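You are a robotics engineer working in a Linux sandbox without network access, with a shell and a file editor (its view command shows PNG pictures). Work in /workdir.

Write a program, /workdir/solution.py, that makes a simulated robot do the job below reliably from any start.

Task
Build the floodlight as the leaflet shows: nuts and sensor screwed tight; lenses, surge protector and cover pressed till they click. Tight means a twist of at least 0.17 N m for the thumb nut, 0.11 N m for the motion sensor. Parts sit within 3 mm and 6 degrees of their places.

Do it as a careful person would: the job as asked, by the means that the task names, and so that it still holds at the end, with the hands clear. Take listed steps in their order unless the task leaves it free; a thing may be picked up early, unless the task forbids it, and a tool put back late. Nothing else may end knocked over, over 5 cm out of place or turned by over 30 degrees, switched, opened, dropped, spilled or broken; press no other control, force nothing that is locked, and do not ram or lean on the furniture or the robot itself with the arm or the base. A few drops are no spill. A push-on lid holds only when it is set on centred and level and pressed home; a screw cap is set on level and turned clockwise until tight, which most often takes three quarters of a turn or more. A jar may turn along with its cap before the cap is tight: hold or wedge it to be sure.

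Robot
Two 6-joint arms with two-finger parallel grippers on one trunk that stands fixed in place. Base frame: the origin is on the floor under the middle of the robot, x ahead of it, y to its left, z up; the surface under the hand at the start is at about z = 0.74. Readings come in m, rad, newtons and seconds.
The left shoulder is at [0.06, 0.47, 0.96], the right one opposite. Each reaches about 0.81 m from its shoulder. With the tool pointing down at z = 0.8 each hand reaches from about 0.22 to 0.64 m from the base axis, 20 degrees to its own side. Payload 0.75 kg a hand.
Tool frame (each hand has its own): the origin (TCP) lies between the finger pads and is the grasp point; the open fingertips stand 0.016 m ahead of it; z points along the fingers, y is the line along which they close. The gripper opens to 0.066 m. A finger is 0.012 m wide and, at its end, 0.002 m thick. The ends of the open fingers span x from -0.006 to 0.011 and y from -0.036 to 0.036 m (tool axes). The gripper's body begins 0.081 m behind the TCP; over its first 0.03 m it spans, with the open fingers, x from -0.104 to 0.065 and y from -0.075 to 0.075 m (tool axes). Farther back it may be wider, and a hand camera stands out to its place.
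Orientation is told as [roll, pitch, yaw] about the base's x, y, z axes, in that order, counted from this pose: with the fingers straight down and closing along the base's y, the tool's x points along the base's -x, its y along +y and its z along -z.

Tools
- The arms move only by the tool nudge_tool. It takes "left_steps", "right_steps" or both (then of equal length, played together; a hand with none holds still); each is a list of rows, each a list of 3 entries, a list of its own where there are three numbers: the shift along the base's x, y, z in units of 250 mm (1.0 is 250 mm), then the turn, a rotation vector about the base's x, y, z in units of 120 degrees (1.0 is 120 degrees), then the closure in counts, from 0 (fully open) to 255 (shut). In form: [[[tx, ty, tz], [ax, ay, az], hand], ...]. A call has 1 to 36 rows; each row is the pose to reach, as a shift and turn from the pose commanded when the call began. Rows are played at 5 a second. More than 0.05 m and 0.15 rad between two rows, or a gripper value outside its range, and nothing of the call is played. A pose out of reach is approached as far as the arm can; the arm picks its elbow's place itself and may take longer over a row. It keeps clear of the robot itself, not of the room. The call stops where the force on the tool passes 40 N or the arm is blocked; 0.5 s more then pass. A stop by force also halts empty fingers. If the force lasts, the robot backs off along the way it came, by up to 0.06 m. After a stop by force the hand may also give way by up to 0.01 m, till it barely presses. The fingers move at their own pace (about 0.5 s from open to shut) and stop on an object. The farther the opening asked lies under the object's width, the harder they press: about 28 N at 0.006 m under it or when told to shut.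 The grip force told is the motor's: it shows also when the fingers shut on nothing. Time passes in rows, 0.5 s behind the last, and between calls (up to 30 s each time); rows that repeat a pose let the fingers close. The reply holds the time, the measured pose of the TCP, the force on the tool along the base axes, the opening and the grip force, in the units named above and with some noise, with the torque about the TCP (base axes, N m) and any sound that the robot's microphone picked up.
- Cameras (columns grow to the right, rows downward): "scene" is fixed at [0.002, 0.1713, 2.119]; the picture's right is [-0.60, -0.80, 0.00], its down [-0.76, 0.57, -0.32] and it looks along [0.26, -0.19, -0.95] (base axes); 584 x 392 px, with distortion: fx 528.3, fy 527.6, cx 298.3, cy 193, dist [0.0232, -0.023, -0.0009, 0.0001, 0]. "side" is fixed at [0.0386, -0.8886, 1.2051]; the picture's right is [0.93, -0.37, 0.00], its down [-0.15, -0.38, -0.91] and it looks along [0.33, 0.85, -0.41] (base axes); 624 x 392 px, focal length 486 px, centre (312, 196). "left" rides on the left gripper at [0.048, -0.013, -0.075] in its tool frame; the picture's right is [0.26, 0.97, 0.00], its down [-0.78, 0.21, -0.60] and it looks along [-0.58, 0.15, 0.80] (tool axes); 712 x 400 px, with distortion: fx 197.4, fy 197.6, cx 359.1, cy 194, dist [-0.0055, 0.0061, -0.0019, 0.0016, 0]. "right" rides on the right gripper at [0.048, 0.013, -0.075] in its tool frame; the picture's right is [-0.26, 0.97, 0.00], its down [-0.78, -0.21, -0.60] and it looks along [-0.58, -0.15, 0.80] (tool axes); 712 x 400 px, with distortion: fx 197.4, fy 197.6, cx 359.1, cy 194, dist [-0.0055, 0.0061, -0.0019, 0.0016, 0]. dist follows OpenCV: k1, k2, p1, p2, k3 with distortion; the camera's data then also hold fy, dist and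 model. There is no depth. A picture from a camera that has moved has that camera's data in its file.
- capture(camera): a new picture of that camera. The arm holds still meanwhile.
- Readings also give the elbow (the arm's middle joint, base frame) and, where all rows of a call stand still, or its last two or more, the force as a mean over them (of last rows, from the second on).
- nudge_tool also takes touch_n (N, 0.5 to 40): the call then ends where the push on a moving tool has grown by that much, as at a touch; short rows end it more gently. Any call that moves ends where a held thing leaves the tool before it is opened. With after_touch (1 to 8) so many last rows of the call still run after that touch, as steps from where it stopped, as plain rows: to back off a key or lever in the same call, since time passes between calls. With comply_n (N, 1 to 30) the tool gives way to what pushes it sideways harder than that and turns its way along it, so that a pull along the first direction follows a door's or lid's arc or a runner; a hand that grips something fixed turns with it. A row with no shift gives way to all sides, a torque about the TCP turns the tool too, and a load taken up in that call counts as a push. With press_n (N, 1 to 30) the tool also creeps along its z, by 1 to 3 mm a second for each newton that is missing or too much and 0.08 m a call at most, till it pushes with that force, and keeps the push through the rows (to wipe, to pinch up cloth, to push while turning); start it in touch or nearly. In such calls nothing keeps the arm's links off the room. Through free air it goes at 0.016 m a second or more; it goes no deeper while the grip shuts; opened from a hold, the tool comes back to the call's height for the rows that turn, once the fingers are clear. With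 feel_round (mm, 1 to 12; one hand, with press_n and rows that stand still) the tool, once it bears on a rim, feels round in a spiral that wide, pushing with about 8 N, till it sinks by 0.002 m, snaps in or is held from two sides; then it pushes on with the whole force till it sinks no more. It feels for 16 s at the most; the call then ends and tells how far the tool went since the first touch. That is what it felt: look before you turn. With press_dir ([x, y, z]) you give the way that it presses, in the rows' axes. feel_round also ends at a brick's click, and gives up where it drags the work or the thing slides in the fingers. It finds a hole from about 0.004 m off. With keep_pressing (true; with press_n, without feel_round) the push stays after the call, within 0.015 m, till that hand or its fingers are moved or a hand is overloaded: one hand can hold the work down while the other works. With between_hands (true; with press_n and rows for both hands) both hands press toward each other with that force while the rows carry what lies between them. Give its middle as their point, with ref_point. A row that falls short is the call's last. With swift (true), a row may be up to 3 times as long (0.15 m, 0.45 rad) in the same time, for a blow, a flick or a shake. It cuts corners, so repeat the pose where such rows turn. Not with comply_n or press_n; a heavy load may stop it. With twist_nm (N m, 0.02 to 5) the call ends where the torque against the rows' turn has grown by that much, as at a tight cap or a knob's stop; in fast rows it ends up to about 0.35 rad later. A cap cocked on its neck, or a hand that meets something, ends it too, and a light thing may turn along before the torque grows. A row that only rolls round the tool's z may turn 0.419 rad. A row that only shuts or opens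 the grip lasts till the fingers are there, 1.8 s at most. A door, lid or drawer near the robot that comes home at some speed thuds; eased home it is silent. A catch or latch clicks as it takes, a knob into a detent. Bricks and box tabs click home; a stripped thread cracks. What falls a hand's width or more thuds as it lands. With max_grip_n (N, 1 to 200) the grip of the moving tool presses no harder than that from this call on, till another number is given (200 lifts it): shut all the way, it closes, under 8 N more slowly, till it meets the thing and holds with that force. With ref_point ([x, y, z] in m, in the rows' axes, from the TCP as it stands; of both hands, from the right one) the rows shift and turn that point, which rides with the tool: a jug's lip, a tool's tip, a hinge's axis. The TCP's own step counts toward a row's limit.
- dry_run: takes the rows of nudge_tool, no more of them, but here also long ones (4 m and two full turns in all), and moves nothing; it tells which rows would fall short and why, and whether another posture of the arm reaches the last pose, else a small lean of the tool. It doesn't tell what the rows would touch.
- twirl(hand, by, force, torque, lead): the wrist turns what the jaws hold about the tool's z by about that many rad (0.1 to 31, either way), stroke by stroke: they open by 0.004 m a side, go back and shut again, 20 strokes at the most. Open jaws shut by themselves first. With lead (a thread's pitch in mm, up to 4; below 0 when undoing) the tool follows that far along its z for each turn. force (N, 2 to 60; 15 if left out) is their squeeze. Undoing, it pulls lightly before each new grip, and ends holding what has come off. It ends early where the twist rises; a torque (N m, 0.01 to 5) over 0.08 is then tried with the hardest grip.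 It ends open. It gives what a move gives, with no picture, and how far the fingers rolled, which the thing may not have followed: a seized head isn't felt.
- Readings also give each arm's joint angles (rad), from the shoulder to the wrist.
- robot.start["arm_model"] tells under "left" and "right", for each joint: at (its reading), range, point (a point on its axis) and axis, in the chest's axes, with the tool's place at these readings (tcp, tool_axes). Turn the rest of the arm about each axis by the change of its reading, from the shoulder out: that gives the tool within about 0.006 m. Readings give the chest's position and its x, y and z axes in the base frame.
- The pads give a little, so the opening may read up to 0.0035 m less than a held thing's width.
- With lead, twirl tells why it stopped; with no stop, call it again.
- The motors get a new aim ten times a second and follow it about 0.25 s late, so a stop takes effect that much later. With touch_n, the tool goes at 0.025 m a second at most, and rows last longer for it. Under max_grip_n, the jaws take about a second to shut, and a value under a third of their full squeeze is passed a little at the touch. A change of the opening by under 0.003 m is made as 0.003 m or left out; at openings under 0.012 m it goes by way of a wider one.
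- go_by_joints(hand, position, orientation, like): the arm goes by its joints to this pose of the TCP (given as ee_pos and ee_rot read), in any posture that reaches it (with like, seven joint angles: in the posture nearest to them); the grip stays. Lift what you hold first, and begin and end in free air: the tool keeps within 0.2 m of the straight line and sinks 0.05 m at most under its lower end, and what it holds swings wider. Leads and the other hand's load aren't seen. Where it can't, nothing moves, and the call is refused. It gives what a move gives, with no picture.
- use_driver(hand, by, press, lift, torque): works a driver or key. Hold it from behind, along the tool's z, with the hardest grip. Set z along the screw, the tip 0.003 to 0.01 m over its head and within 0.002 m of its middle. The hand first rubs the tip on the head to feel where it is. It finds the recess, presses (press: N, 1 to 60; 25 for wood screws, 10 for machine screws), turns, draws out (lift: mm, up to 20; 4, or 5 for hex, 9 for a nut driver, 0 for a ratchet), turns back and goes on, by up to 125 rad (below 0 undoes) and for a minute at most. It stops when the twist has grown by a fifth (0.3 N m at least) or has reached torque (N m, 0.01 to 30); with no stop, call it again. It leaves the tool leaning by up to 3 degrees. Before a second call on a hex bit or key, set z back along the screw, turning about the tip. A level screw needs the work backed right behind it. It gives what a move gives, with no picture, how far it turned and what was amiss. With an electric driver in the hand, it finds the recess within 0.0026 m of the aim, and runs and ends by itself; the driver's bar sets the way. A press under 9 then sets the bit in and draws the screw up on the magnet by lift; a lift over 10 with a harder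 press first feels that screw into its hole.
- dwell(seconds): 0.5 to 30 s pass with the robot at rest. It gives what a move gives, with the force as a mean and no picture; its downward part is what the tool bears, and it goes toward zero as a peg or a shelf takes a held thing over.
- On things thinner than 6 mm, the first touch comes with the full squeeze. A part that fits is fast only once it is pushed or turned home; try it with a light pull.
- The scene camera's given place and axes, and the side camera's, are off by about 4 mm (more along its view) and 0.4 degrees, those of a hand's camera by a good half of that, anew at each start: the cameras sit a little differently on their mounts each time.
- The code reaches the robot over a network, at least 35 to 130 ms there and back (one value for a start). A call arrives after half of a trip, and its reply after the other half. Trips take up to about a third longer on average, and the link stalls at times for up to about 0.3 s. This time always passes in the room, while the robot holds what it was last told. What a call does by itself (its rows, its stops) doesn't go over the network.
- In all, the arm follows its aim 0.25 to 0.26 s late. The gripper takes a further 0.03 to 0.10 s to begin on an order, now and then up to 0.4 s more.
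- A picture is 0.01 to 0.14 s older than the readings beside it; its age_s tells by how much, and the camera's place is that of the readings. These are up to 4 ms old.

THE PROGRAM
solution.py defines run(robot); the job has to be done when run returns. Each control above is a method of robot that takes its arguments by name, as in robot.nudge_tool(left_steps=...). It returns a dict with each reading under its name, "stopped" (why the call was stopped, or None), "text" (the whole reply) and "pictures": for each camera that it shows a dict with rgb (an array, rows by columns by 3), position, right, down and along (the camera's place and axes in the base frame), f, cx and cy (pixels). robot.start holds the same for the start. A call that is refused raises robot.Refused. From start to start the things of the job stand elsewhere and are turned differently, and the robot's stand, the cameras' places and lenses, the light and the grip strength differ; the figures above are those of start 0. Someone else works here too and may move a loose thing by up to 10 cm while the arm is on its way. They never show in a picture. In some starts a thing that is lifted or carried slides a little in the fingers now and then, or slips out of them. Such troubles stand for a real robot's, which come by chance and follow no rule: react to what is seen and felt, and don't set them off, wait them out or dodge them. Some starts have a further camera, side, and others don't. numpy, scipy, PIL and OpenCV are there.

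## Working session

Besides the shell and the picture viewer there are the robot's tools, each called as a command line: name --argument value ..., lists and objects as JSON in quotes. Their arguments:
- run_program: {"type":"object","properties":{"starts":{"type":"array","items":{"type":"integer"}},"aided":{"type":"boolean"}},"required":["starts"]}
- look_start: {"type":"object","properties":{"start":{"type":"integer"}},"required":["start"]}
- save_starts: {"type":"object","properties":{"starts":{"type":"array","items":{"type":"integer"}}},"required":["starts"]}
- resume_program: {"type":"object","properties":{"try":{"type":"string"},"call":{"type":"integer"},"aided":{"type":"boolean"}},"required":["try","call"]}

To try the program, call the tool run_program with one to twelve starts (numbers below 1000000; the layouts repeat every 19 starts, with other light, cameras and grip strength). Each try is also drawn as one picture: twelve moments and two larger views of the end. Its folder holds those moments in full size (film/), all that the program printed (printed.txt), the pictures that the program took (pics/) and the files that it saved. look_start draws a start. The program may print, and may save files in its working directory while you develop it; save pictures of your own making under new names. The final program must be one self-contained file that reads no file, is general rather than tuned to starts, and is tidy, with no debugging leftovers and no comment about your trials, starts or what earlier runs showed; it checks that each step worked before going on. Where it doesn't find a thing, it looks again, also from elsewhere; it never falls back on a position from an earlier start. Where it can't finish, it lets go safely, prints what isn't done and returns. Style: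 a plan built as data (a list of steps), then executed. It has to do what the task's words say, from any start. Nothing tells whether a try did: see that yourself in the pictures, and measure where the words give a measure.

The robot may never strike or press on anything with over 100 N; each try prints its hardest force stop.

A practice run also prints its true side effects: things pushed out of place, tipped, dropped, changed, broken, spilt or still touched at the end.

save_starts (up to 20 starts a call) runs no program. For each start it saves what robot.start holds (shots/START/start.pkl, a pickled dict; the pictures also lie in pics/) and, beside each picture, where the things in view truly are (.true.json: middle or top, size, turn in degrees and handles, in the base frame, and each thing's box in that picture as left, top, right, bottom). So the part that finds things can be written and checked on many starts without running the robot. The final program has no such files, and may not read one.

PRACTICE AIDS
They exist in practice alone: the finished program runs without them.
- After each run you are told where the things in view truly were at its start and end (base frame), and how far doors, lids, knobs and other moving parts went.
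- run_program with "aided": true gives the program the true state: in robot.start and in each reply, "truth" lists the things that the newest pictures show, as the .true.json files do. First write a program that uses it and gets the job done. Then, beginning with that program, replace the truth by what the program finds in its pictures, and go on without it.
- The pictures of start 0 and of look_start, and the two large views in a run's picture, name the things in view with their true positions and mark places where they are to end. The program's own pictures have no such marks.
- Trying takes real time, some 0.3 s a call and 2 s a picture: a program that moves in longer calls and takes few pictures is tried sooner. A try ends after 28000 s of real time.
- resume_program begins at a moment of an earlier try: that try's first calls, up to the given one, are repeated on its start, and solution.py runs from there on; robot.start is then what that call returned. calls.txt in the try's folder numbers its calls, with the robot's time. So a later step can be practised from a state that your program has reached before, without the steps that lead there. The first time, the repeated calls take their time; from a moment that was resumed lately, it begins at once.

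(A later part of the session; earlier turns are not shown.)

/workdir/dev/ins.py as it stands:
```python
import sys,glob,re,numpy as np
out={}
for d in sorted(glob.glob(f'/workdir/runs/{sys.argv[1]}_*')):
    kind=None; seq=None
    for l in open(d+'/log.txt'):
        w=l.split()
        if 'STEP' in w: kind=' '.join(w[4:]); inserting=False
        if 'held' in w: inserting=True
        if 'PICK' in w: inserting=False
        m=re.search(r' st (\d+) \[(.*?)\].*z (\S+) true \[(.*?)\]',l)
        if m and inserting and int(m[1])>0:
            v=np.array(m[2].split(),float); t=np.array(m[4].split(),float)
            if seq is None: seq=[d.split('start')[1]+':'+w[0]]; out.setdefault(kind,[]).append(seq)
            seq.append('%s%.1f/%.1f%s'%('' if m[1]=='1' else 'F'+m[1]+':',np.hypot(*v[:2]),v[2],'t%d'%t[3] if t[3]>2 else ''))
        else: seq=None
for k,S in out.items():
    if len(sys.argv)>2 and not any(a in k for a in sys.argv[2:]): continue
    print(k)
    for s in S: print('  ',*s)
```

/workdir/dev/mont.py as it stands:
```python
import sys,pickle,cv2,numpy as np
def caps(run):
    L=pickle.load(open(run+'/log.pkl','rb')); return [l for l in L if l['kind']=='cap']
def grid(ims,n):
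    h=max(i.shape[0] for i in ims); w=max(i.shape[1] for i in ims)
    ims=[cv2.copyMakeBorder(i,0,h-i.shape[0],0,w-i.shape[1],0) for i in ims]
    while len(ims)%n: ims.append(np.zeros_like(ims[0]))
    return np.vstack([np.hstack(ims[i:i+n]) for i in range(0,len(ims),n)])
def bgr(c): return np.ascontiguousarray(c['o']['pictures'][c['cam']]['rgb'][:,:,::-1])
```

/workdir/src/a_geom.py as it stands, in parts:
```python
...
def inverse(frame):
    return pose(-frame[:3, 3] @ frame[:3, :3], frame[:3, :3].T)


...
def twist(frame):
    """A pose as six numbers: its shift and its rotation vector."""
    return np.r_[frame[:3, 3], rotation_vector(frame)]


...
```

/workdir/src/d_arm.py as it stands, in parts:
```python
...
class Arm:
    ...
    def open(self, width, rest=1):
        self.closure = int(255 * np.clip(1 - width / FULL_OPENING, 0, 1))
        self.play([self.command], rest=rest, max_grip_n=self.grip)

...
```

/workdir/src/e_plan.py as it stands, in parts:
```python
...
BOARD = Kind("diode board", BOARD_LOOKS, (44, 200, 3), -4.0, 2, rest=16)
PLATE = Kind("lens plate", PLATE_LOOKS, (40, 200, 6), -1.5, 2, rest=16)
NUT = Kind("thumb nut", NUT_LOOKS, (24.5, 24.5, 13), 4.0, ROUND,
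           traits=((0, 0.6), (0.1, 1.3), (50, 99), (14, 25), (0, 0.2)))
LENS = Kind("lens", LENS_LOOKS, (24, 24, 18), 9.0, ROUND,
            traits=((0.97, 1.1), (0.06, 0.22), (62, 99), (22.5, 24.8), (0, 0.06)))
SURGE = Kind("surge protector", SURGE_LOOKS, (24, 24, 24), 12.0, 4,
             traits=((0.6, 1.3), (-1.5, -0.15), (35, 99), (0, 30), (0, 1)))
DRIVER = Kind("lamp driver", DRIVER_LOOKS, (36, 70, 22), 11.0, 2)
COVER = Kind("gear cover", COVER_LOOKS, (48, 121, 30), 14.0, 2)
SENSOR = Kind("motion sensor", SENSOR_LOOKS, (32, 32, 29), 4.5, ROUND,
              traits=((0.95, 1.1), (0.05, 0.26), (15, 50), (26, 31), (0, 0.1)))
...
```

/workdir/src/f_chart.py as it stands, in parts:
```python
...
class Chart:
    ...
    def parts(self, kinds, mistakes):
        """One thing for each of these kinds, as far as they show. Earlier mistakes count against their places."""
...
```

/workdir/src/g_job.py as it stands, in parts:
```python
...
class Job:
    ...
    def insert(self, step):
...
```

View /workdir/runs/024_start5/film.png

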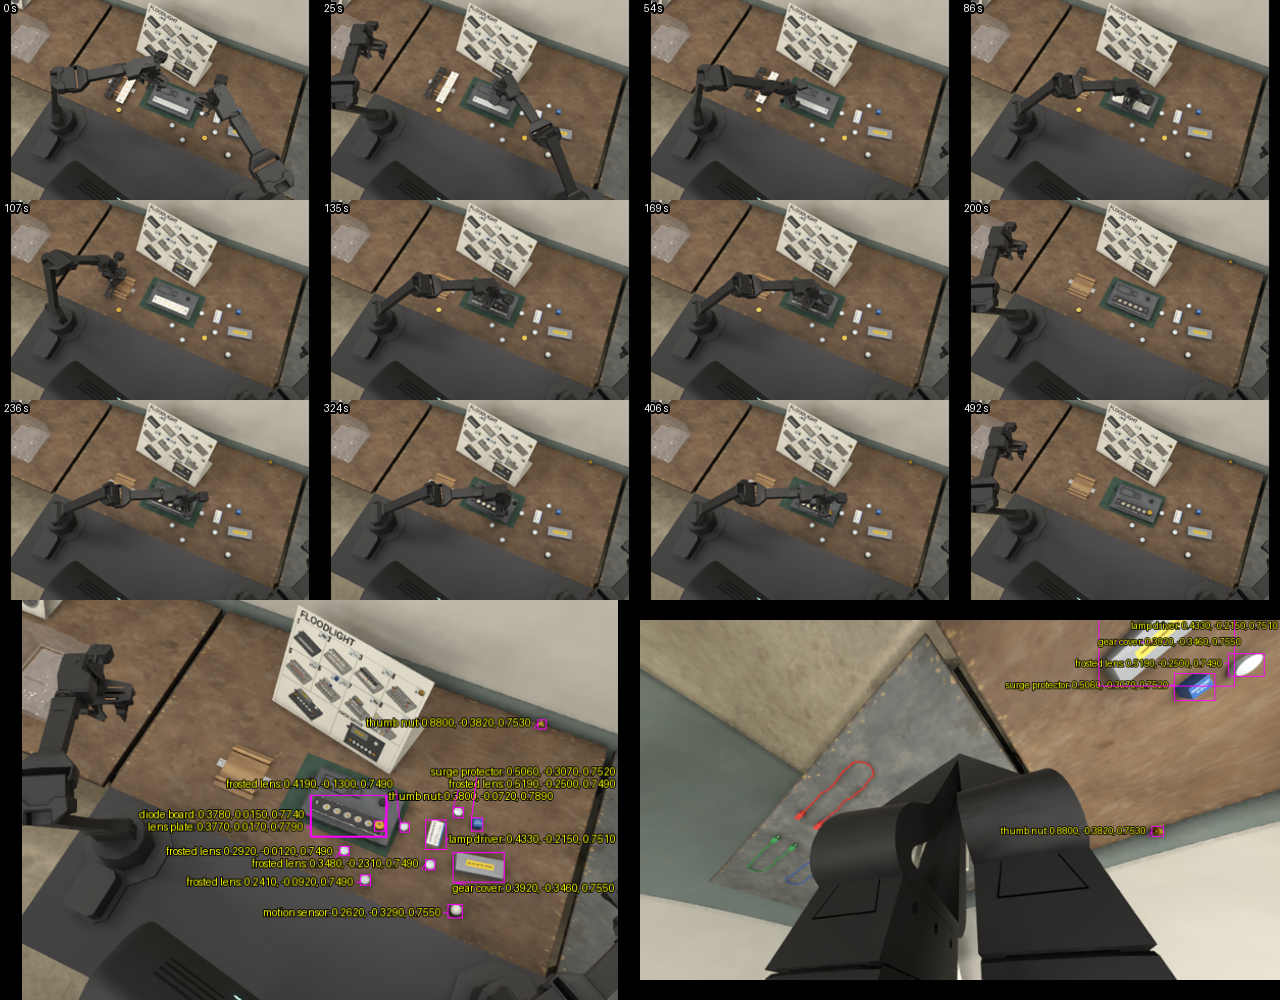

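```bash
cd /workdir
cat > dev/bias.py <<'EOF'
import sys; sys.path.insert(0,'/workdir/dev')
from lib import *
K={k.name.split()[-1]:k for k in(BOARD,PLATE,NUT,LENS,SURGE,DRIVER,COVER,SENSOR)}
SIX=np.array([1,1,1,57.3,57.3,57.3]); D={}
for d in sorted(glob.glob(f'/workdir/runs/{sys.argv[1]}_*')):
    L=pickle.load(open(d+'/log.pkl','rb'))
    for l in L:
        if l['kind']=='fit':
            why=[w for w in l['why'] if w in('find','sight_part','inspect','sight_seat','calibrate','locate_body')][-1:]
            D.setdefault((*why,l['shape'].split('/')[0]),[]).append((d.split('start')[1]+':%d'%l['n'],l['score'],twist(inverse(l['frame'])@l['pose'])*SIX))
for k,v in sorted(D.items()):
    s=np.array([x[1] for x in v]); t=np.array([x[2] for x in v])
    print(*k,len(v),'score',np.percentile(s,[0,10,50]).round(2),'med',np.median(t,0).round(1),'max',np.abs(t[s>.5]).max(0).round(1),'low',[x[0] for x in sorted(v,key=lambda x:x[1])[:3]])
EOF
python dev/bias.py 024 | sed 's/  */ /g'
```

```text
calibrate body 120 score [0.71 0.82 0.91] med [-0. -0. 0.1 0. -0.1 -0. ] max [22. 18.4 9.8 3.7 4.2 6.2] low ['7:22', '2:22', '4:22']
find board 40 score [0.89 0.98 0.99] med [ 0. 0.2 -0.6 0.1 -0. -0. ] max [ 3.6 4.1 16.2 0.3 0.1 2.9] low ['2:43', '6:32', '2:41']
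find cover 30 score [0.02 0.89 0.97] med [-0.3 0.3 -0.5 0.1 -0. 0. ] max [4.9 4.8 1.5 0.4 0.3 3.5] low ['11:563', '7:519', '7:517']
find driver 24 score [0.85 0.88 0.95] med [-0.1 0.2 -1.3 0.1 -0. -0. ] max [3.6 4. 2.1 0.4 0.1 6.1] low ['11:513', '9:536', '8:518']
find lens 119 score [0.2 0.6 0.92] med [-0. 0.1 -0.3 0. -0. -0. ] max [6.8 4.4 1.2 0.1 0. 0. ] low ['10:426', '6:429', '6:479']
find nut 72 score [0.16 0.28 0.93] med [ 0. 0.2 -0.2 0. -0. -0. ] max [12.6 31.5 1.5 0.1 0. 0. ] low ['9:229', '9:183', '5:145']
find plate 26 score [0.71 0.77 0.81] med [ 0.2 0.3 0.1 -0.1 0. -0. ] max [5. 4.9 1.3 0.2 0.1 2.1] low ['5:58', '5:60', '0:54']
find protector 20 score [0.81 0.88 0.98] med [-0.3 0.1 -0.4 0.1 -0. -0.2] max [ 9.7 5.8 1.1 0.2 0.1 44.5] low ['8:462', '7:425', '1:498']
find sensor 20 score [0.88 0.89 0.93] med [ 0. 0.1 -0.5 -0. 0. -0. ] max [3.9 4.6 1.2 0.1 0. 0. ] low ['11:608', '3:524', '9:610']
inspect board 11 score [0.99 1. 1. ] med [-0. 0. 0.1 -0.1 0. 0.1] max [1. 0.9 0.6 0.5 0.3 0.2] low ['5:54', '0:48', '1:54']
inspect cover 7 score [0.96 0.96 0.99] med [-0.2 0.2 0. -0.2 1.1 0.1] max [0.6 0.5 1.2 0.3 1.8 0.3] low ['3:498', '8:596', '7:558']
inspect driver 7 score [0.91 0.93 0.98] med [-0.2 0. -1. -1. 0.7 -0.1] max [0.4 1.9 1.9 3.3 1.6 0.3] low ['11:534', '10:517', '8:544']
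inspect lens 41 score [0.76 0.8 0.91] med [-0.3 -0.2 0.3 0. -0. 0. ] max [1. 0.9 1.2 0.1 0. 0. ] low ['10:332', '3:278', '7:310']
inspect nut 19 score [0.74 0.77 0.8 ] med [-0. 0.1 0.4 -0. -0. 0. ] max [0.7 0.6 1.3 0. 0. 0. ] low ['8:184', '6:163', '3:251']
inspect plate 11 score [0.87 0.88 0.93] med [-0.2 -0.6 0.1 -0. 0.4 0.1] max [1.2 1.2 0.7 0.3 2.3 0.4] low ['7:101', '5:130', '6:76']
inspect protector 7 score [0.81 0.84 0.9 ] med [-0.1 0.2 0.5 -0.1 0. -0.1] max [0.4 0.6 1.1 0.9 0.6 0.2] low ['3:413', '11:491', '10:495']
inspect sensor 7 score [0.84 0.84 0.9 ] med [-0.6 -0.6 -1.2 0. -0. -0. ] max [1. 0.8 2.1 0.1 0.1 0. ] low ['11:692', '3:583', '7:621']
locate_body body 219 score [0.46 0.49 0.57] med [-0.4 -0. 0. 0. -0. 0.1] max [2.1 4. 0. 0. 0. 0.4] low ['6:165', '6:165', '6:165']
sight_part board 23 score [0.92 0.96 0.99] med [-0. 0. 0. 0. -0. -0.] max [0.9 0.7 6.3 0.8 0.2 0.3] low ['7:37', '5:39', '9:39']
sight_part cover 14 score [0.87 0.89 0.93] med [ 0.1 -0. 0.1 0. -0.4 -0. ] max [0.7 1. 1.7 1. 1. 0.2] low ['9:584', '9:586', '8:578']
sight_part driver 15 score [0.79 0.82 0.93] med [ 0. 0.2 -0.1 0.4 -0.2 -0.1] max [0.9 0.9 0.4 1.5 0.8 0.3] low ['9:544', '9:542', '8:524']
sight_part lens 113 score [0.32 0.55 0.64] med [-0. 0.1 -0.2 0. 0. -0. ] max [0.5 2.2 1.1 0.1 0.1 0. ] low ['0:677', '0:714', '0:607']
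sight_part nut 44 score [0.63 0.71 0.8 ] med [ 0. -0. 0.1 0. 0. -0. ] max [0.7 1.6 1.3 0.1 0.1 0. ] low ['7:206', '7:204', '0:196']
sight_part plate 29 score [0.84 0.87 0.92] med [ 0. -0. 0. -0. 0.1 0. ] max [0.9 0.6 0.5 4.9 0.4 0.2] low ['5:112', '5:96', '5:84']
sight_part protector 15 score [0.83 0.86 0.93] med [-0. 0.4 -0.3 0.5 -0. -0. ] max [0.3 1.3 1.1 1.4 0.1 0.2] low ['8:469', '8:471', '10:470']
sight_part sensor 14 score [0.84 0.85 0.88] med [-0. -0.1 0.4 -0. 0. -0. ] max [0.5 0.8 1.8 0.1 0. 0. ] low ['8:607', '7:572', '10:564']
sight_seat body 546 score [0.04 0.7 0.8 ] med [-0. -0. 0. 0. 0. -0.] max [4.5 8.4 1.9 0.4 1.5 2. ] low ['5:230', '5:343', '5:305']
```

```bash
cd /workdir && grep -E "fit (board|plate)" runs/024_*/log.txt | sed 's/  */ /g' | awk -F'[][]' '{n=split($2,a," "); if ((a[3]>2.5||a[3]<-2.5||a[4]>2||a[4]<-2) && $1 !~ /start2/) print}' | cut -c1-120; python dev/pic.py 024_start1 404 414 024_start3 267 293 024_start7 350 024_start9 331 c=100 2>&1 | tail -1; grep -E "fit lens" runs/024_start{1,3,7,9}/log.txt | awk '{print $1,$2,$6}' | awk '$3<0.7' | sed 's#runs/024_##;s#/log.txt:##' | tr '\n' ';'
```

```text
runs/024_start10/log.txt: 60 121.9 fit board/0 0.99 [ 2.2 2.3 -16.2 -0. 0. -0.2]
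runs/024_start7/log.txt: 77 124.2 fit plate/0 0.90 [-0.1 0.3 0.3 4.9 0. 0.1]
runs/024_start7/log.txt: 91 136.5 fit plate/0 0.91 [-0. -0.2 -0.1 -2.9 0. 0. ]
runs/024_start8/log.txt: 37 80.3 fit board/0 0.99 [ 0.7 -0.2 -6.3 -0.2 -0.2 -0.1]
IndexError: list index out of range
start1 316 0.66;start1 318 0.64;start1 344 0.54;start1 346 0.51;start1 370 0.58;start1 372 0.53;start1 403 0.53;start1 405 0.60;start1 413 0.63;start1 423 0.68;start3 265 0.66;start3 290 0.63;start3 292 0.61;start3 315 0.57;start3 317 0.54;start3 345 0.68;start3 368 0.59;start3 370 0.63;start7 321 0.64;start7 323 0.61;start7 346 0.66;start7 348 0.64;start7 374 0.65;start7 376 0.65;start7 401 0.62;start7 403 0.67;start9 325 0.69;start9 356 0.65;start9 467 0.62;start9 469 0.65;
```

```bash
cd /workdir && wc -l src/*.py && cat src/a_geom.py src/b_shapes.py
```

```text
  101 src/a_geom.py
  162 src/b_shapes.py
  147 src/c_vision.py
  248 src/d_arm.py
   74 src/e_plan.py
  120 src/f_chart.py
  465 src/g_job.py
 1317 total
"""Builds the floodlight in the order of its leaflet.

The fixed camera tells roughly where things lie. Each hand camera then fits edge models to what it
sees: the floodlight's body and the fingers calibrate the arm, and the part in the fingers tells how
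it is held. The soft joints are steered one by one across their friction.

Lengths are millimetres, angles radians and poses 4 x 4 matrices. A part's frame has its origin in
the middle of its underside, z up and y along its longer side.
"""
import itertools
from dataclasses import dataclass, replace

import cv2
import numpy as np
from scipy.optimize import linear_sum_assignment
from scipy.spatial import ConvexHull
from scipy.spatial.transform import Rotation

DEG = np.pi / 180
TABLE = 740.0
UP = np.array([0.0, 0.0, 1.0])


class Trouble(Exception):
    """A step has not worked."""


# ---------------------------------------------------------------------------------------- geometry

def pose(shift=(0, 0, 0), turn=(0, 0, 0)):
    """The pose with that origin and that rotation vector or matrix."""
    result = np.eye(4)
    turn = np.array(turn, float)
    result[:3, :3] = turn if turn.ndim == 2 else cv2.Rodrigues(turn)[0]
    result[:3, 3] = shift
    return result


def level(x, y, z, yaw=0.0):
    return pose((x, y, z), (0, 0, yaw))


def raised(frame, height):
    return level(0, 0, height) @ frame


def inverse(frame):
    return pose(-frame[:3, 3] @ frame[:3, :3], frame[:3, :3].T)


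def carry(frame, points):
    return np.asarray(points) @ frame[:3, :3].T + frame[:3, 3]


def rotation_vector(matrix):
    return Rotation.from_matrix(matrix[:3, :3]).as_rotvec()


def twist(frame):
    """A pose as six numbers: its shift and its rotation vector."""
    return np.r_[frame[:3, 3], rotation_vector(frame)]


def untwist(six):
    return pose(six[:3], six[3:])


def difference(goal, start):
    """The shift and the turn from one pose to another, along the base's axes."""
    return np.r_[goal[:3, 3] - start[:3, 3], rotation_vector(goal[:3, :3] @ start[:3, :3].T)]


def heading(frame):
    return np.arctan2(frame[1, 0], frame[0, 0])


def wrapped(angle):
    return (angle + np.pi) % (2 * np.pi) - np.pi


def slant(frame):
    return np.arccos(np.clip(frame[2, 2], -1, 1))


def apart(first, second):
    """The distance between two poses as seen from above."""
    return np.linalg.norm(first[:2, 3] - second[:2, 3])


def unit(vectors):
    return vectors / (np.linalg.norm(vectors, axis=-1, keepdims=True) + 1e-12)


def spread(x, y, z, roll, pitch, yaw):
    """The covariance of a twist from its deviations in millimetres and degrees."""
    return np.diag([x, y, z, roll * DEG, pitch * DEG, yaw * DEG]) ** 2


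FINGERS_DOWN = pose(turn=(0, np.pi, 0))


# ------------------------------------------------------------------------------------------ shapes

def line_samples(start, end, step):
    start, end = np.array(start, float), np.array(end, float)
    count = int(np.linalg.norm(end - start) / step + 0.5)
    shares = (np.arange(count)[:, None] + 0.5) / max(count, 1)
    return start + shares * (end - start), np.tile(unit(end - start), (count, 1))


def circle_samples(centre, radius, height, step):
    angles = np.linspace(0, 2 * np.pi, max(6, int(2 * np.pi * radius / step)), endpoint=False)
    cos, sin = np.cos(angles), np.sin(angles)
    return np.c_[centre + radius * np.c_[cos, sin], np.full(len(cos), height)], np.c_[-sin, cos, 0 * cos]


def slab_span(eye, rays, low, high):
    """Where rays enter and leave the room between parallel planes."""
    first, second = (low - eye) / rays, (high - eye) / rays
    return np.minimum(first, second), np.maximum(first, second)


def tube_span(eye, rays, centre, radius):
    """Where rays enter and leave an endless upright tube."""
    offset = eye[:2] - centre
    square, linear = (rays[:, :2] ** 2).sum(1), rays[:, :2] @ offset
    under_root = linear ** 2 - square * (offset @ offset - radius ** 2)
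    root = np.sqrt(np.maximum(under_root, 0))
    return np.where(under_root > 0, (-linear - root) / square, np.inf), (root - linear) / square


class Block:
    """An upright box (two half sizes) or cylinder (a radius), with its rough colours and its holes."""

    def __init__(self, centre, half, heights, top, side=None, holes=()):
        self.centre, self.half = np.array(centre, float), np.array(half, float)
        self.low, self.high = heights
        self.top = np.ones(3) * top
        self.side = self.top / 2 if side is None else np.ones(3) * side
        self.holes = holes

    def moved(self, x, y, z):
        holes = [(np.add(centre, (x, y)), radius) for centre, radius in self.holes]
        return Block(self.centre + (x, y), self.half, (self.low + z, self.high + z), self.top, self.side, holes)

    def cast(self, eye, rays):
        """The depth and the colour at which each ray meets the block."""
        lid, floor = slab_span(eye[2], rays[:, 2], self.low, self.high)
        if self.half.ndim:
            near, far = slab_span(eye[:2], rays[:, :2], self.centre - self.half, self.centre + self.half)
            near, far = near.max(1), far.min(1)
        else:
            near, far = tube_span(eye, rays, self.centre, self.half)
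        depth, on_top = np.maximum(near, lid), lid >= near
        depth[(depth > np.minimum(far, floor)) | (depth < 0)] = np.inf
        for centre, radius in self.holes:
            near, far = tube_span(eye, rays, np.array(centre), radius)
            inside = on_top & (near < lid) & (lid < far)
            depth[inside] = np.where(far < floor, far, np.inf)[inside]
            on_top &= ~inside
        return depth, np.where(on_top[:, None], self.top, self.side)

    def curves(self, eye, step):
        """Points and tangents on all that may show as an edge from the eye."""
        if self.half.ndim:
            corners = self.centre + self.half * [(1, 1), (-1, 1), (-1, -1), (1, -1)]
        else:
            offset = eye[:2] - self.centre
            opening = np.arccos(min(1.0, self.half / np.linalg.norm(offset)))
            angles = np.arctan2(offset[1], offset[0]) + np.array([-opening, opening])
            corners = self.centre + self.half * np.c_[np.cos(angles), np.sin(angles)]
        for corner in corners:
            yield line_samples((*corner, self.low), (*corner, self.high), step)
        for height in (self.high, self.low) if self.high - self.low > 1 else (self.high,):
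            for centre, radius in self.holes:
                yield circle_samples(centre, radius, height, step)
            if self.half.ndim:
                for start, end in zip(corners, np.roll(corners, 1, 0)):
                    yield line_samples((*start, height), (*end, height), step)
            else:
                yield circle_samples(self.centre, self.half, height, step)


class Hull:
    """The convex hull of some corners: it hides what lies behind it, but has no edges to be fitted."""

    def __init__(self, corners, colour):
        self.planes, self.colour = ConvexHull(corners).equations, np.ones(3) * colour

    def cast(self, eye, rays):
        slopes = rays @ self.planes[:, :3].T + 1e-9
        depths = -(self.planes[:, :3] @ eye + self.planes[:, 3]) / slopes
        near, far = np.where(slopes < 0, depths, 0).max(1), np.where(slopes > 0, depths, np.inf).min(1)
        return np.where(near < far, near, np.inf), np.tile(self.colour, (len(rays), 1))

    def curves(self, eye, step):
        return ()


def walls(centre, half, thickness, heights):
    """The four walls of a rim or a pocket."""
    (x, y), (depth, width), inset = centre, half, thickness / 2
    return [block for sign in (-1, 1) for block in (
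        Block((x + sign * (depth - inset), y), (inset, width), heights, 135, 55),
        Block((x, y + sign * (width - inset)), (depth, inset), heights, 135, 55))]


def dome(radius, base, top, colour, layers):
    """Half an ellipsoid as a stack of discs."""
    angles = np.arange(1, layers + 1) / (layers + 1) * np.pi / 2
    return [Block((0, 0), radius * np.cos(a), (base, base + (top - base) * np.sin(a)), colour, colour)
            for a in angles]


def finger_corners(opening):
    """The corners of each finger in the tool's frame."""
    corners = [(x, y, 17) for x in (-2.5, 11) for y in (-0.7, 3.5)]
    corners += [(-14.5, -0.7, -56), (-14.5, 30, -56), (25, -0.7, -40), (26, 30, -40)]
    return [(np.array(corners) + (0, opening / 2, 0)) * (1, side, 1) for side in (-1, 1)]


def finger_shape(opening):
    """Both fingers and their roots in the tool's frame."""
    outline = (-15, -53), (-15, -90), (33, -90), (33, -48), (26, -39)
    roots = [[(x, side * (y + opening / 2), z) for x, z in outline for y in (-0.7, 48)] for side in (-1, 1)]
    return [Hull(corners, 42) for corners in finger_corners(opening) + roots]


WOOD = np.array([130.0, 98.0, 72.0])
IVORY, FROSTED, YELLOW, GLARE = (220, 212, 198), (215, 222, 220), (235, 210, 70), 240
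ROW_X, STUD_Y, LENS_PITCH = -37.0, 88.0, 30.0
FLOOR_Z, PAD_Z, STUD_Z, POCKET_Z, BOSS_Z = 23.0, 33.0, 50.0, 29.0, 31.0

LEAFLET_SHAPE = [Hull([(x, y, z) for x, z in ((-6, 0), (-6, 16), (130, 275), (200, 0)) for y in (-216, 216)], 230)]
MAT_SHAPE = [Block((0, 0), (100, 160), (2.9, 3), (62, 95, 72), (62, 95, 72))]
BODY_SHAPE = [
    Block((0, 0), (75, 125), (18, FLOOR_Z), 115, 55),
    Block((ROW_X, 0), (15.75, 99.8), (FLOOR_Z, PAD_Z), 225, 90),
    Block((38, -72), 10.9, (FLOOR_Z, BOSS_Z), 45, 42),
    Block((38, -72), 5, (BOSS_Z, 40), 45, 45),
    *[Block((ROW_X, y), 2.9, (PAD_Z, STUD_Z - 1), 160, 160) for y in (-STUD_Y, STUD_Y)],
    *walls((0, 0), (75, 125), 2.5, (FLOOR_Z, 27.1)),
    *walls((38, 68.2), (20.7, 37.8), 1.8, (FLOOR_Z, POCKET_Z)),
    *walls((38, 6.1), (14.9, 14.9), 2.2, (FLOOR_Z, POCKET_Z)),
    Hull(list(itertools.product((-74, 74), (-124, 124), (3, 18))), 55),
    Hull(list(itertools.product((28, 48), (125, 144), (8, 26))), 55),
]
BOARD_LOOKS = [[Block((0, 0), (22.1, 100.1), (0, 3), 240, 170, [((0, y), 3.3) for y in (-STUD_Y, STUD_Y)])]]
PLATE_LOOKS = [[Block((0, 0), (20, 100), (0, 6), 70, 32, [((0, y), 3.2) for y in (-STUD_Y, STUD_Y)]
                      + [((0, n * LENS_PITCH), 10) for n in range(-2, 3)])]]
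NUT_LOOKS = [[Block((0, 0), 12, (4, 13), top, (110, 70, 12), [((0, 0), 3)])]
             for top in ((185, 130, 35), (240, 215, 95), GLARE)]
LENS_LOOKS = [[Block((0, 0), 9.5, (0, 6), 120, 120), Block((0, 0), 12, (6, 15.5), FROSTED, 150),
               *dome(12, 15.5, 18, FROSTED, 2)]]
SURGE_LOOKS = [[Block((0, 0), (11.75, 11.75), (0, 24), top, (35, 55, 100))]
               for top in ((70, 105, 165), (140, 160, 215), GLARE)]
DRIVER_LOOKS = [[Block((0, 0), (18, 35), (0, 22), 235, 130), Block((x, 0), (1.85, 35), (22, 22.1), (90, 135, 205), 130)]
                for x in (-16.2, 16.2)]
COVER_LOOKS = [[Block((0, 0), (24, 60.5), (0, 30), 165, 85), Block((0, 0), (8.1, 35.1), (30, 30.1), YELLOW, YELLOW)]]
SENSOR_LOOKS = [[Block((0, 0), 16, (0, 14), 38, 32), Block((0, 0), 14, (14, 16), IVORY, IVORY),
                 *dome(14, 15.5, 29.3, IVORY, 8)]]
```

```bash
cd /workdir && cat src/c_vision.py
```

```text
# ------------------------------------------------------------------------------------------ vision

CHANNELS = np.array([[1 / 3, 1 / 3, 1 / 3], [1.2, -1.2, 0], [0.6, 0.6, -1.2]])


@dataclass
class Edges:
    """Samples on the visible edges of a shape."""
    points: np.ndarray      # in the shape's frame
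    pixels: np.ndarray
    normals: np.ndarray     # across the edge, in the picture
    contrast: np.ndarray    # the change of the channels that is expected along the normal
    slopes: np.ndarray      # pixels along the normal for each part of the shape's twist


@dataclass
class Fit:
    """Where a shape was found, how surely, and which share of its edges the picture bears out."""
    pose: np.ndarray
    covariance: np.ndarray
    score: float
    shape: list


def sample(image, pixels):
    grid = pixels.reshape(len(pixels), -1, 2).astype(np.float32)
    values = cv2.remap(image, grid, None, cv2.INTER_LINEAR, borderMode=cv2.BORDER_REPLICATE)
    return values.reshape(pixels.shape[:-1] + image.shape[2:])


class View:
    """A picture with its camera. A scene is a list of (shape, pose) pairs."""

    def __init__(self, picture):
        axes = np.array([picture["right"], picture["down"], picture["along"]]).T
        self.pose = pose(np.array(picture["position"]) * 1000, rotation_vector(axes))
        self.focal = np.array([picture["f"], picture.get("fy", picture["f"])])
        self.centre = np.array([picture["cx"], picture["cy"]])
        self.distortion = picture.get("dist", np.zeros(5))
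        self.rgb = np.asarray(picture["rgb"], np.float32)
        self.channels = (self.rgb @ CHANNELS.T).astype(np.float32)
        self.foreground = []

    def project(self, points):
        local = carry(inverse(self.pose), points)
        depth = np.maximum(local[..., 2], 1e-3)
        x, y = np.clip(local[..., 0] / depth, -3, 3), np.clip(local[..., 1] / depth, -3, 3)
        (k1, k2, p1, p2, k3), r = self.distortion, x * x + y * y
        gain = 1 + r * (k1 + r * (k2 + r * k3))
        return self.centre + self.focal * np.stack([x * gain + 2 * p1 * x * y + p2 * (r + 2 * x * x),
                                                    y * gain + 2 * p2 * x * y + p1 * (r + 2 * y * y)], -1)

    def shows(self, pixels):
        return ((pixels > 4) & (pixels < np.array(self.rgb.shape[1::-1]) - 5)).all(-1)

    def cast(self, scene, rays):
        """The depth and the colour that the scene has along each ray."""
        depth, colour = np.full(len(rays), np.inf), np.tile(WOOD, (len(rays), 1))
        for shape, frame in scene:
            eye, local = carry(inverse(frame), self.pose[:3, 3]), rays @ frame[:3, :3] + 1e-12
            for solid in shape:
                own_depth, own_colour = solid.cast(eye, local)
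                nearer = own_depth < depth
                depth[nearer], colour[nearer] = own_depth[nearer], own_colour[nearer]
        return depth, colour

    def edges(self, shape, frame, scene):
        """The edges that the shape should show at that pose among the other things."""
        eye = carry(inverse(frame), self.pose[:3, 3])
        step = 4 * np.linalg.norm(eye) / self.focal[0]
        points, tangents = map(np.vstack, zip(*[c for solid in shape for c in solid.curves(eye, step)]))
        seen = self.shows(self.project(carry(frame, points)))
        points, tangents = points[seen], tangents[seen]
        across = unit(np.cross(points - eye, tangents))
        pixels = self.project(carry(frame, points))
        motion = np.stack([self.project(carry(frame, points + d)) - pixels for d in np.eye(3) / 20], -1) * 20
        normals = unit(np.einsum("nij,nj->ni", motion, tangents))[:, ::-1] * (1, -1)
        normals *= np.sign(np.einsum("ni,nij,nj->n", normals, motion, across))[:, None]
        slopes = np.einsum("ni,nij->nj", normals, motion)
        rays = np.vstack([unit(points - eye) + side * across for side in (3e-4, -3e-4)]) @ frame[:3, :3].T
        depth, colour = self.cast([(shape, frame), *scene, *self.foreground], rays)
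        contrast = (colour[:len(points)] - colour[len(points):]) @ CHANNELS.T
        keep = depth.reshape(2, -1).min(0) > np.linalg.norm(points - eye, axis=1) - 1.2
        keep &= np.linalg.norm(contrast, axis=1) > 12
        return Edges(points[keep], pixels[keep], normals[keep], contrast[keep],
                     np.c_[slopes, np.cross(points, slopes)][keep])

    def measure(self, edges, reach):
        """How far along its normal each edge really lies, and how strong it is."""
        steps = np.arange(-reach - 1.5, reach + 1.6, 0.5)
        normals = edges.normals[:, None, None]
        pixels = (edges.pixels[:, None, None] + normals * steps[:, None, None]
                  + normals[..., ::-1] * (1, -1) * np.array([[-1.5], [-0.5], [0.5], [1.5]]))
        profile = np.einsum("nsc,nc->ns", sample(self.channels, pixels).mean(2), unit(edges.contrast))
        rise = (profile[:, 4:] + profile[:, 3:-1] - profile[:, 1:-3] - profile[:, :-4]) / 3
        before, here, after, steps = rise[:, :-2], rise[:, 1:-1], rise[:, 2:], steps[3:-3]
        peaks = np.where((here >= before) & (here > after), np.maximum(here, 0), 0)
        offsets = steps + 0.25 * np.clip((before - after) / np.minimum(before - 2 * here + after, -1e-6), -1, 1)
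        best = np.arange(len(peaks)), (peaks * np.exp(-(steps / reach) ** 2)).argmax(1)
        return offsets[best], peaks[best]

    def search(self, edges, frame, covariance, blur):
        """The twist, drawn from that covariance, under which the edges suit the picture best."""
        random = np.random.default_rng(0)
        chosen = random.permutation(len(edges.points))[:250]
        points, wanted = edges.points[chosen], unit(edges.contrast[chosen])
        wanted = np.c_[wanted * edges.normals[chosen, :1], wanted * edges.normals[chosen, 1:]]
        weights = np.minimum(np.linalg.norm(edges.contrast[chosen], axis=1), 120)
        mean = np.zeros(6)
        for sigma in np.geomspace(blur, 1.0, int(3 + blur)):
            smooth = cv2.GaussianBlur(self.channels, (0, 0), sigma) * (sigma / 8)
            twists = random.multivariate_normal(mean, covariance, 600)
            moved = points @ Rotation.from_rotvec(-twists[:, 3:]).as_matrix() + twists[:, None, :3]
            pixels = self.project(carry(frame, moved))
            rise = np.concatenate([sample(cv2.Sobel(smooth, -1, *d), pixels) for d in ((1, 0), (0, 1))], -1)
            best = twists[np.argsort(np.tanh((rise * wanted).sum(2) / 14) @ weights)[-40:]]
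            mean, covariance = best.mean(0), 1.3 * np.cov(best.T)
        return mean

    def fit(self, shape, frame, covariance, scene=()):
        """Finds a shape near the expected pose; the covariance is that of a twist in its own frame."""
        edges = self.edges(shape, frame, scene)
        if len(edges.points) < 8:
            return Fit(frame, covariance, 0.0, shape)
        doubt = np.sqrt(np.einsum("ni,ij,nj->n", edges.slopes, covariance, edges.slopes).mean())
        change = self.search(edges, frame, covariance, min(0.7 * doubt, 7)) if doubt > 2 else np.zeros(6)
        prior = np.linalg.inv(covariance)
        for reach in (4, 3, 2, 2):
            edges = self.edges(shape, frame @ untwist(change), scene)
            if len(edges.points) < 8:
                return Fit(frame, covariance, 0.0, shape)
            offsets, strength = self.measure(edges, reach)
            misses = offsets
            for _ in range(6):
                weights = 1.5 * strength ** 2 / (strength ** 2 + 100) / (1 + (4 * misses / reach) ** 2)
                information = prior + edges.slopes.T @ (edges.slopes * weights[:, None])
                step = np.linalg.solve(information, edges.slopes.T @ (weights * offsets) - prior @ change)
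                misses = offsets - edges.slopes @ step
            change = change + step
        borne_out = np.clip(strength / 6 - 0.3, 0, 1) * np.clip(2 - 1.5 * np.abs(misses), 0, 1)
        score = np.average(borne_out, weights=np.minimum(np.linalg.norm(edges.contrast, axis=1), 80))
        return Fit(frame @ untwist(change), np.linalg.inv(information), score, shape)

    def fit_any(self, looks, frame, covariance, scene=()):
        return max((self.fit(shape, frame, covariance, scene) for shape in looks), key=lambda fit: fit.score)
```

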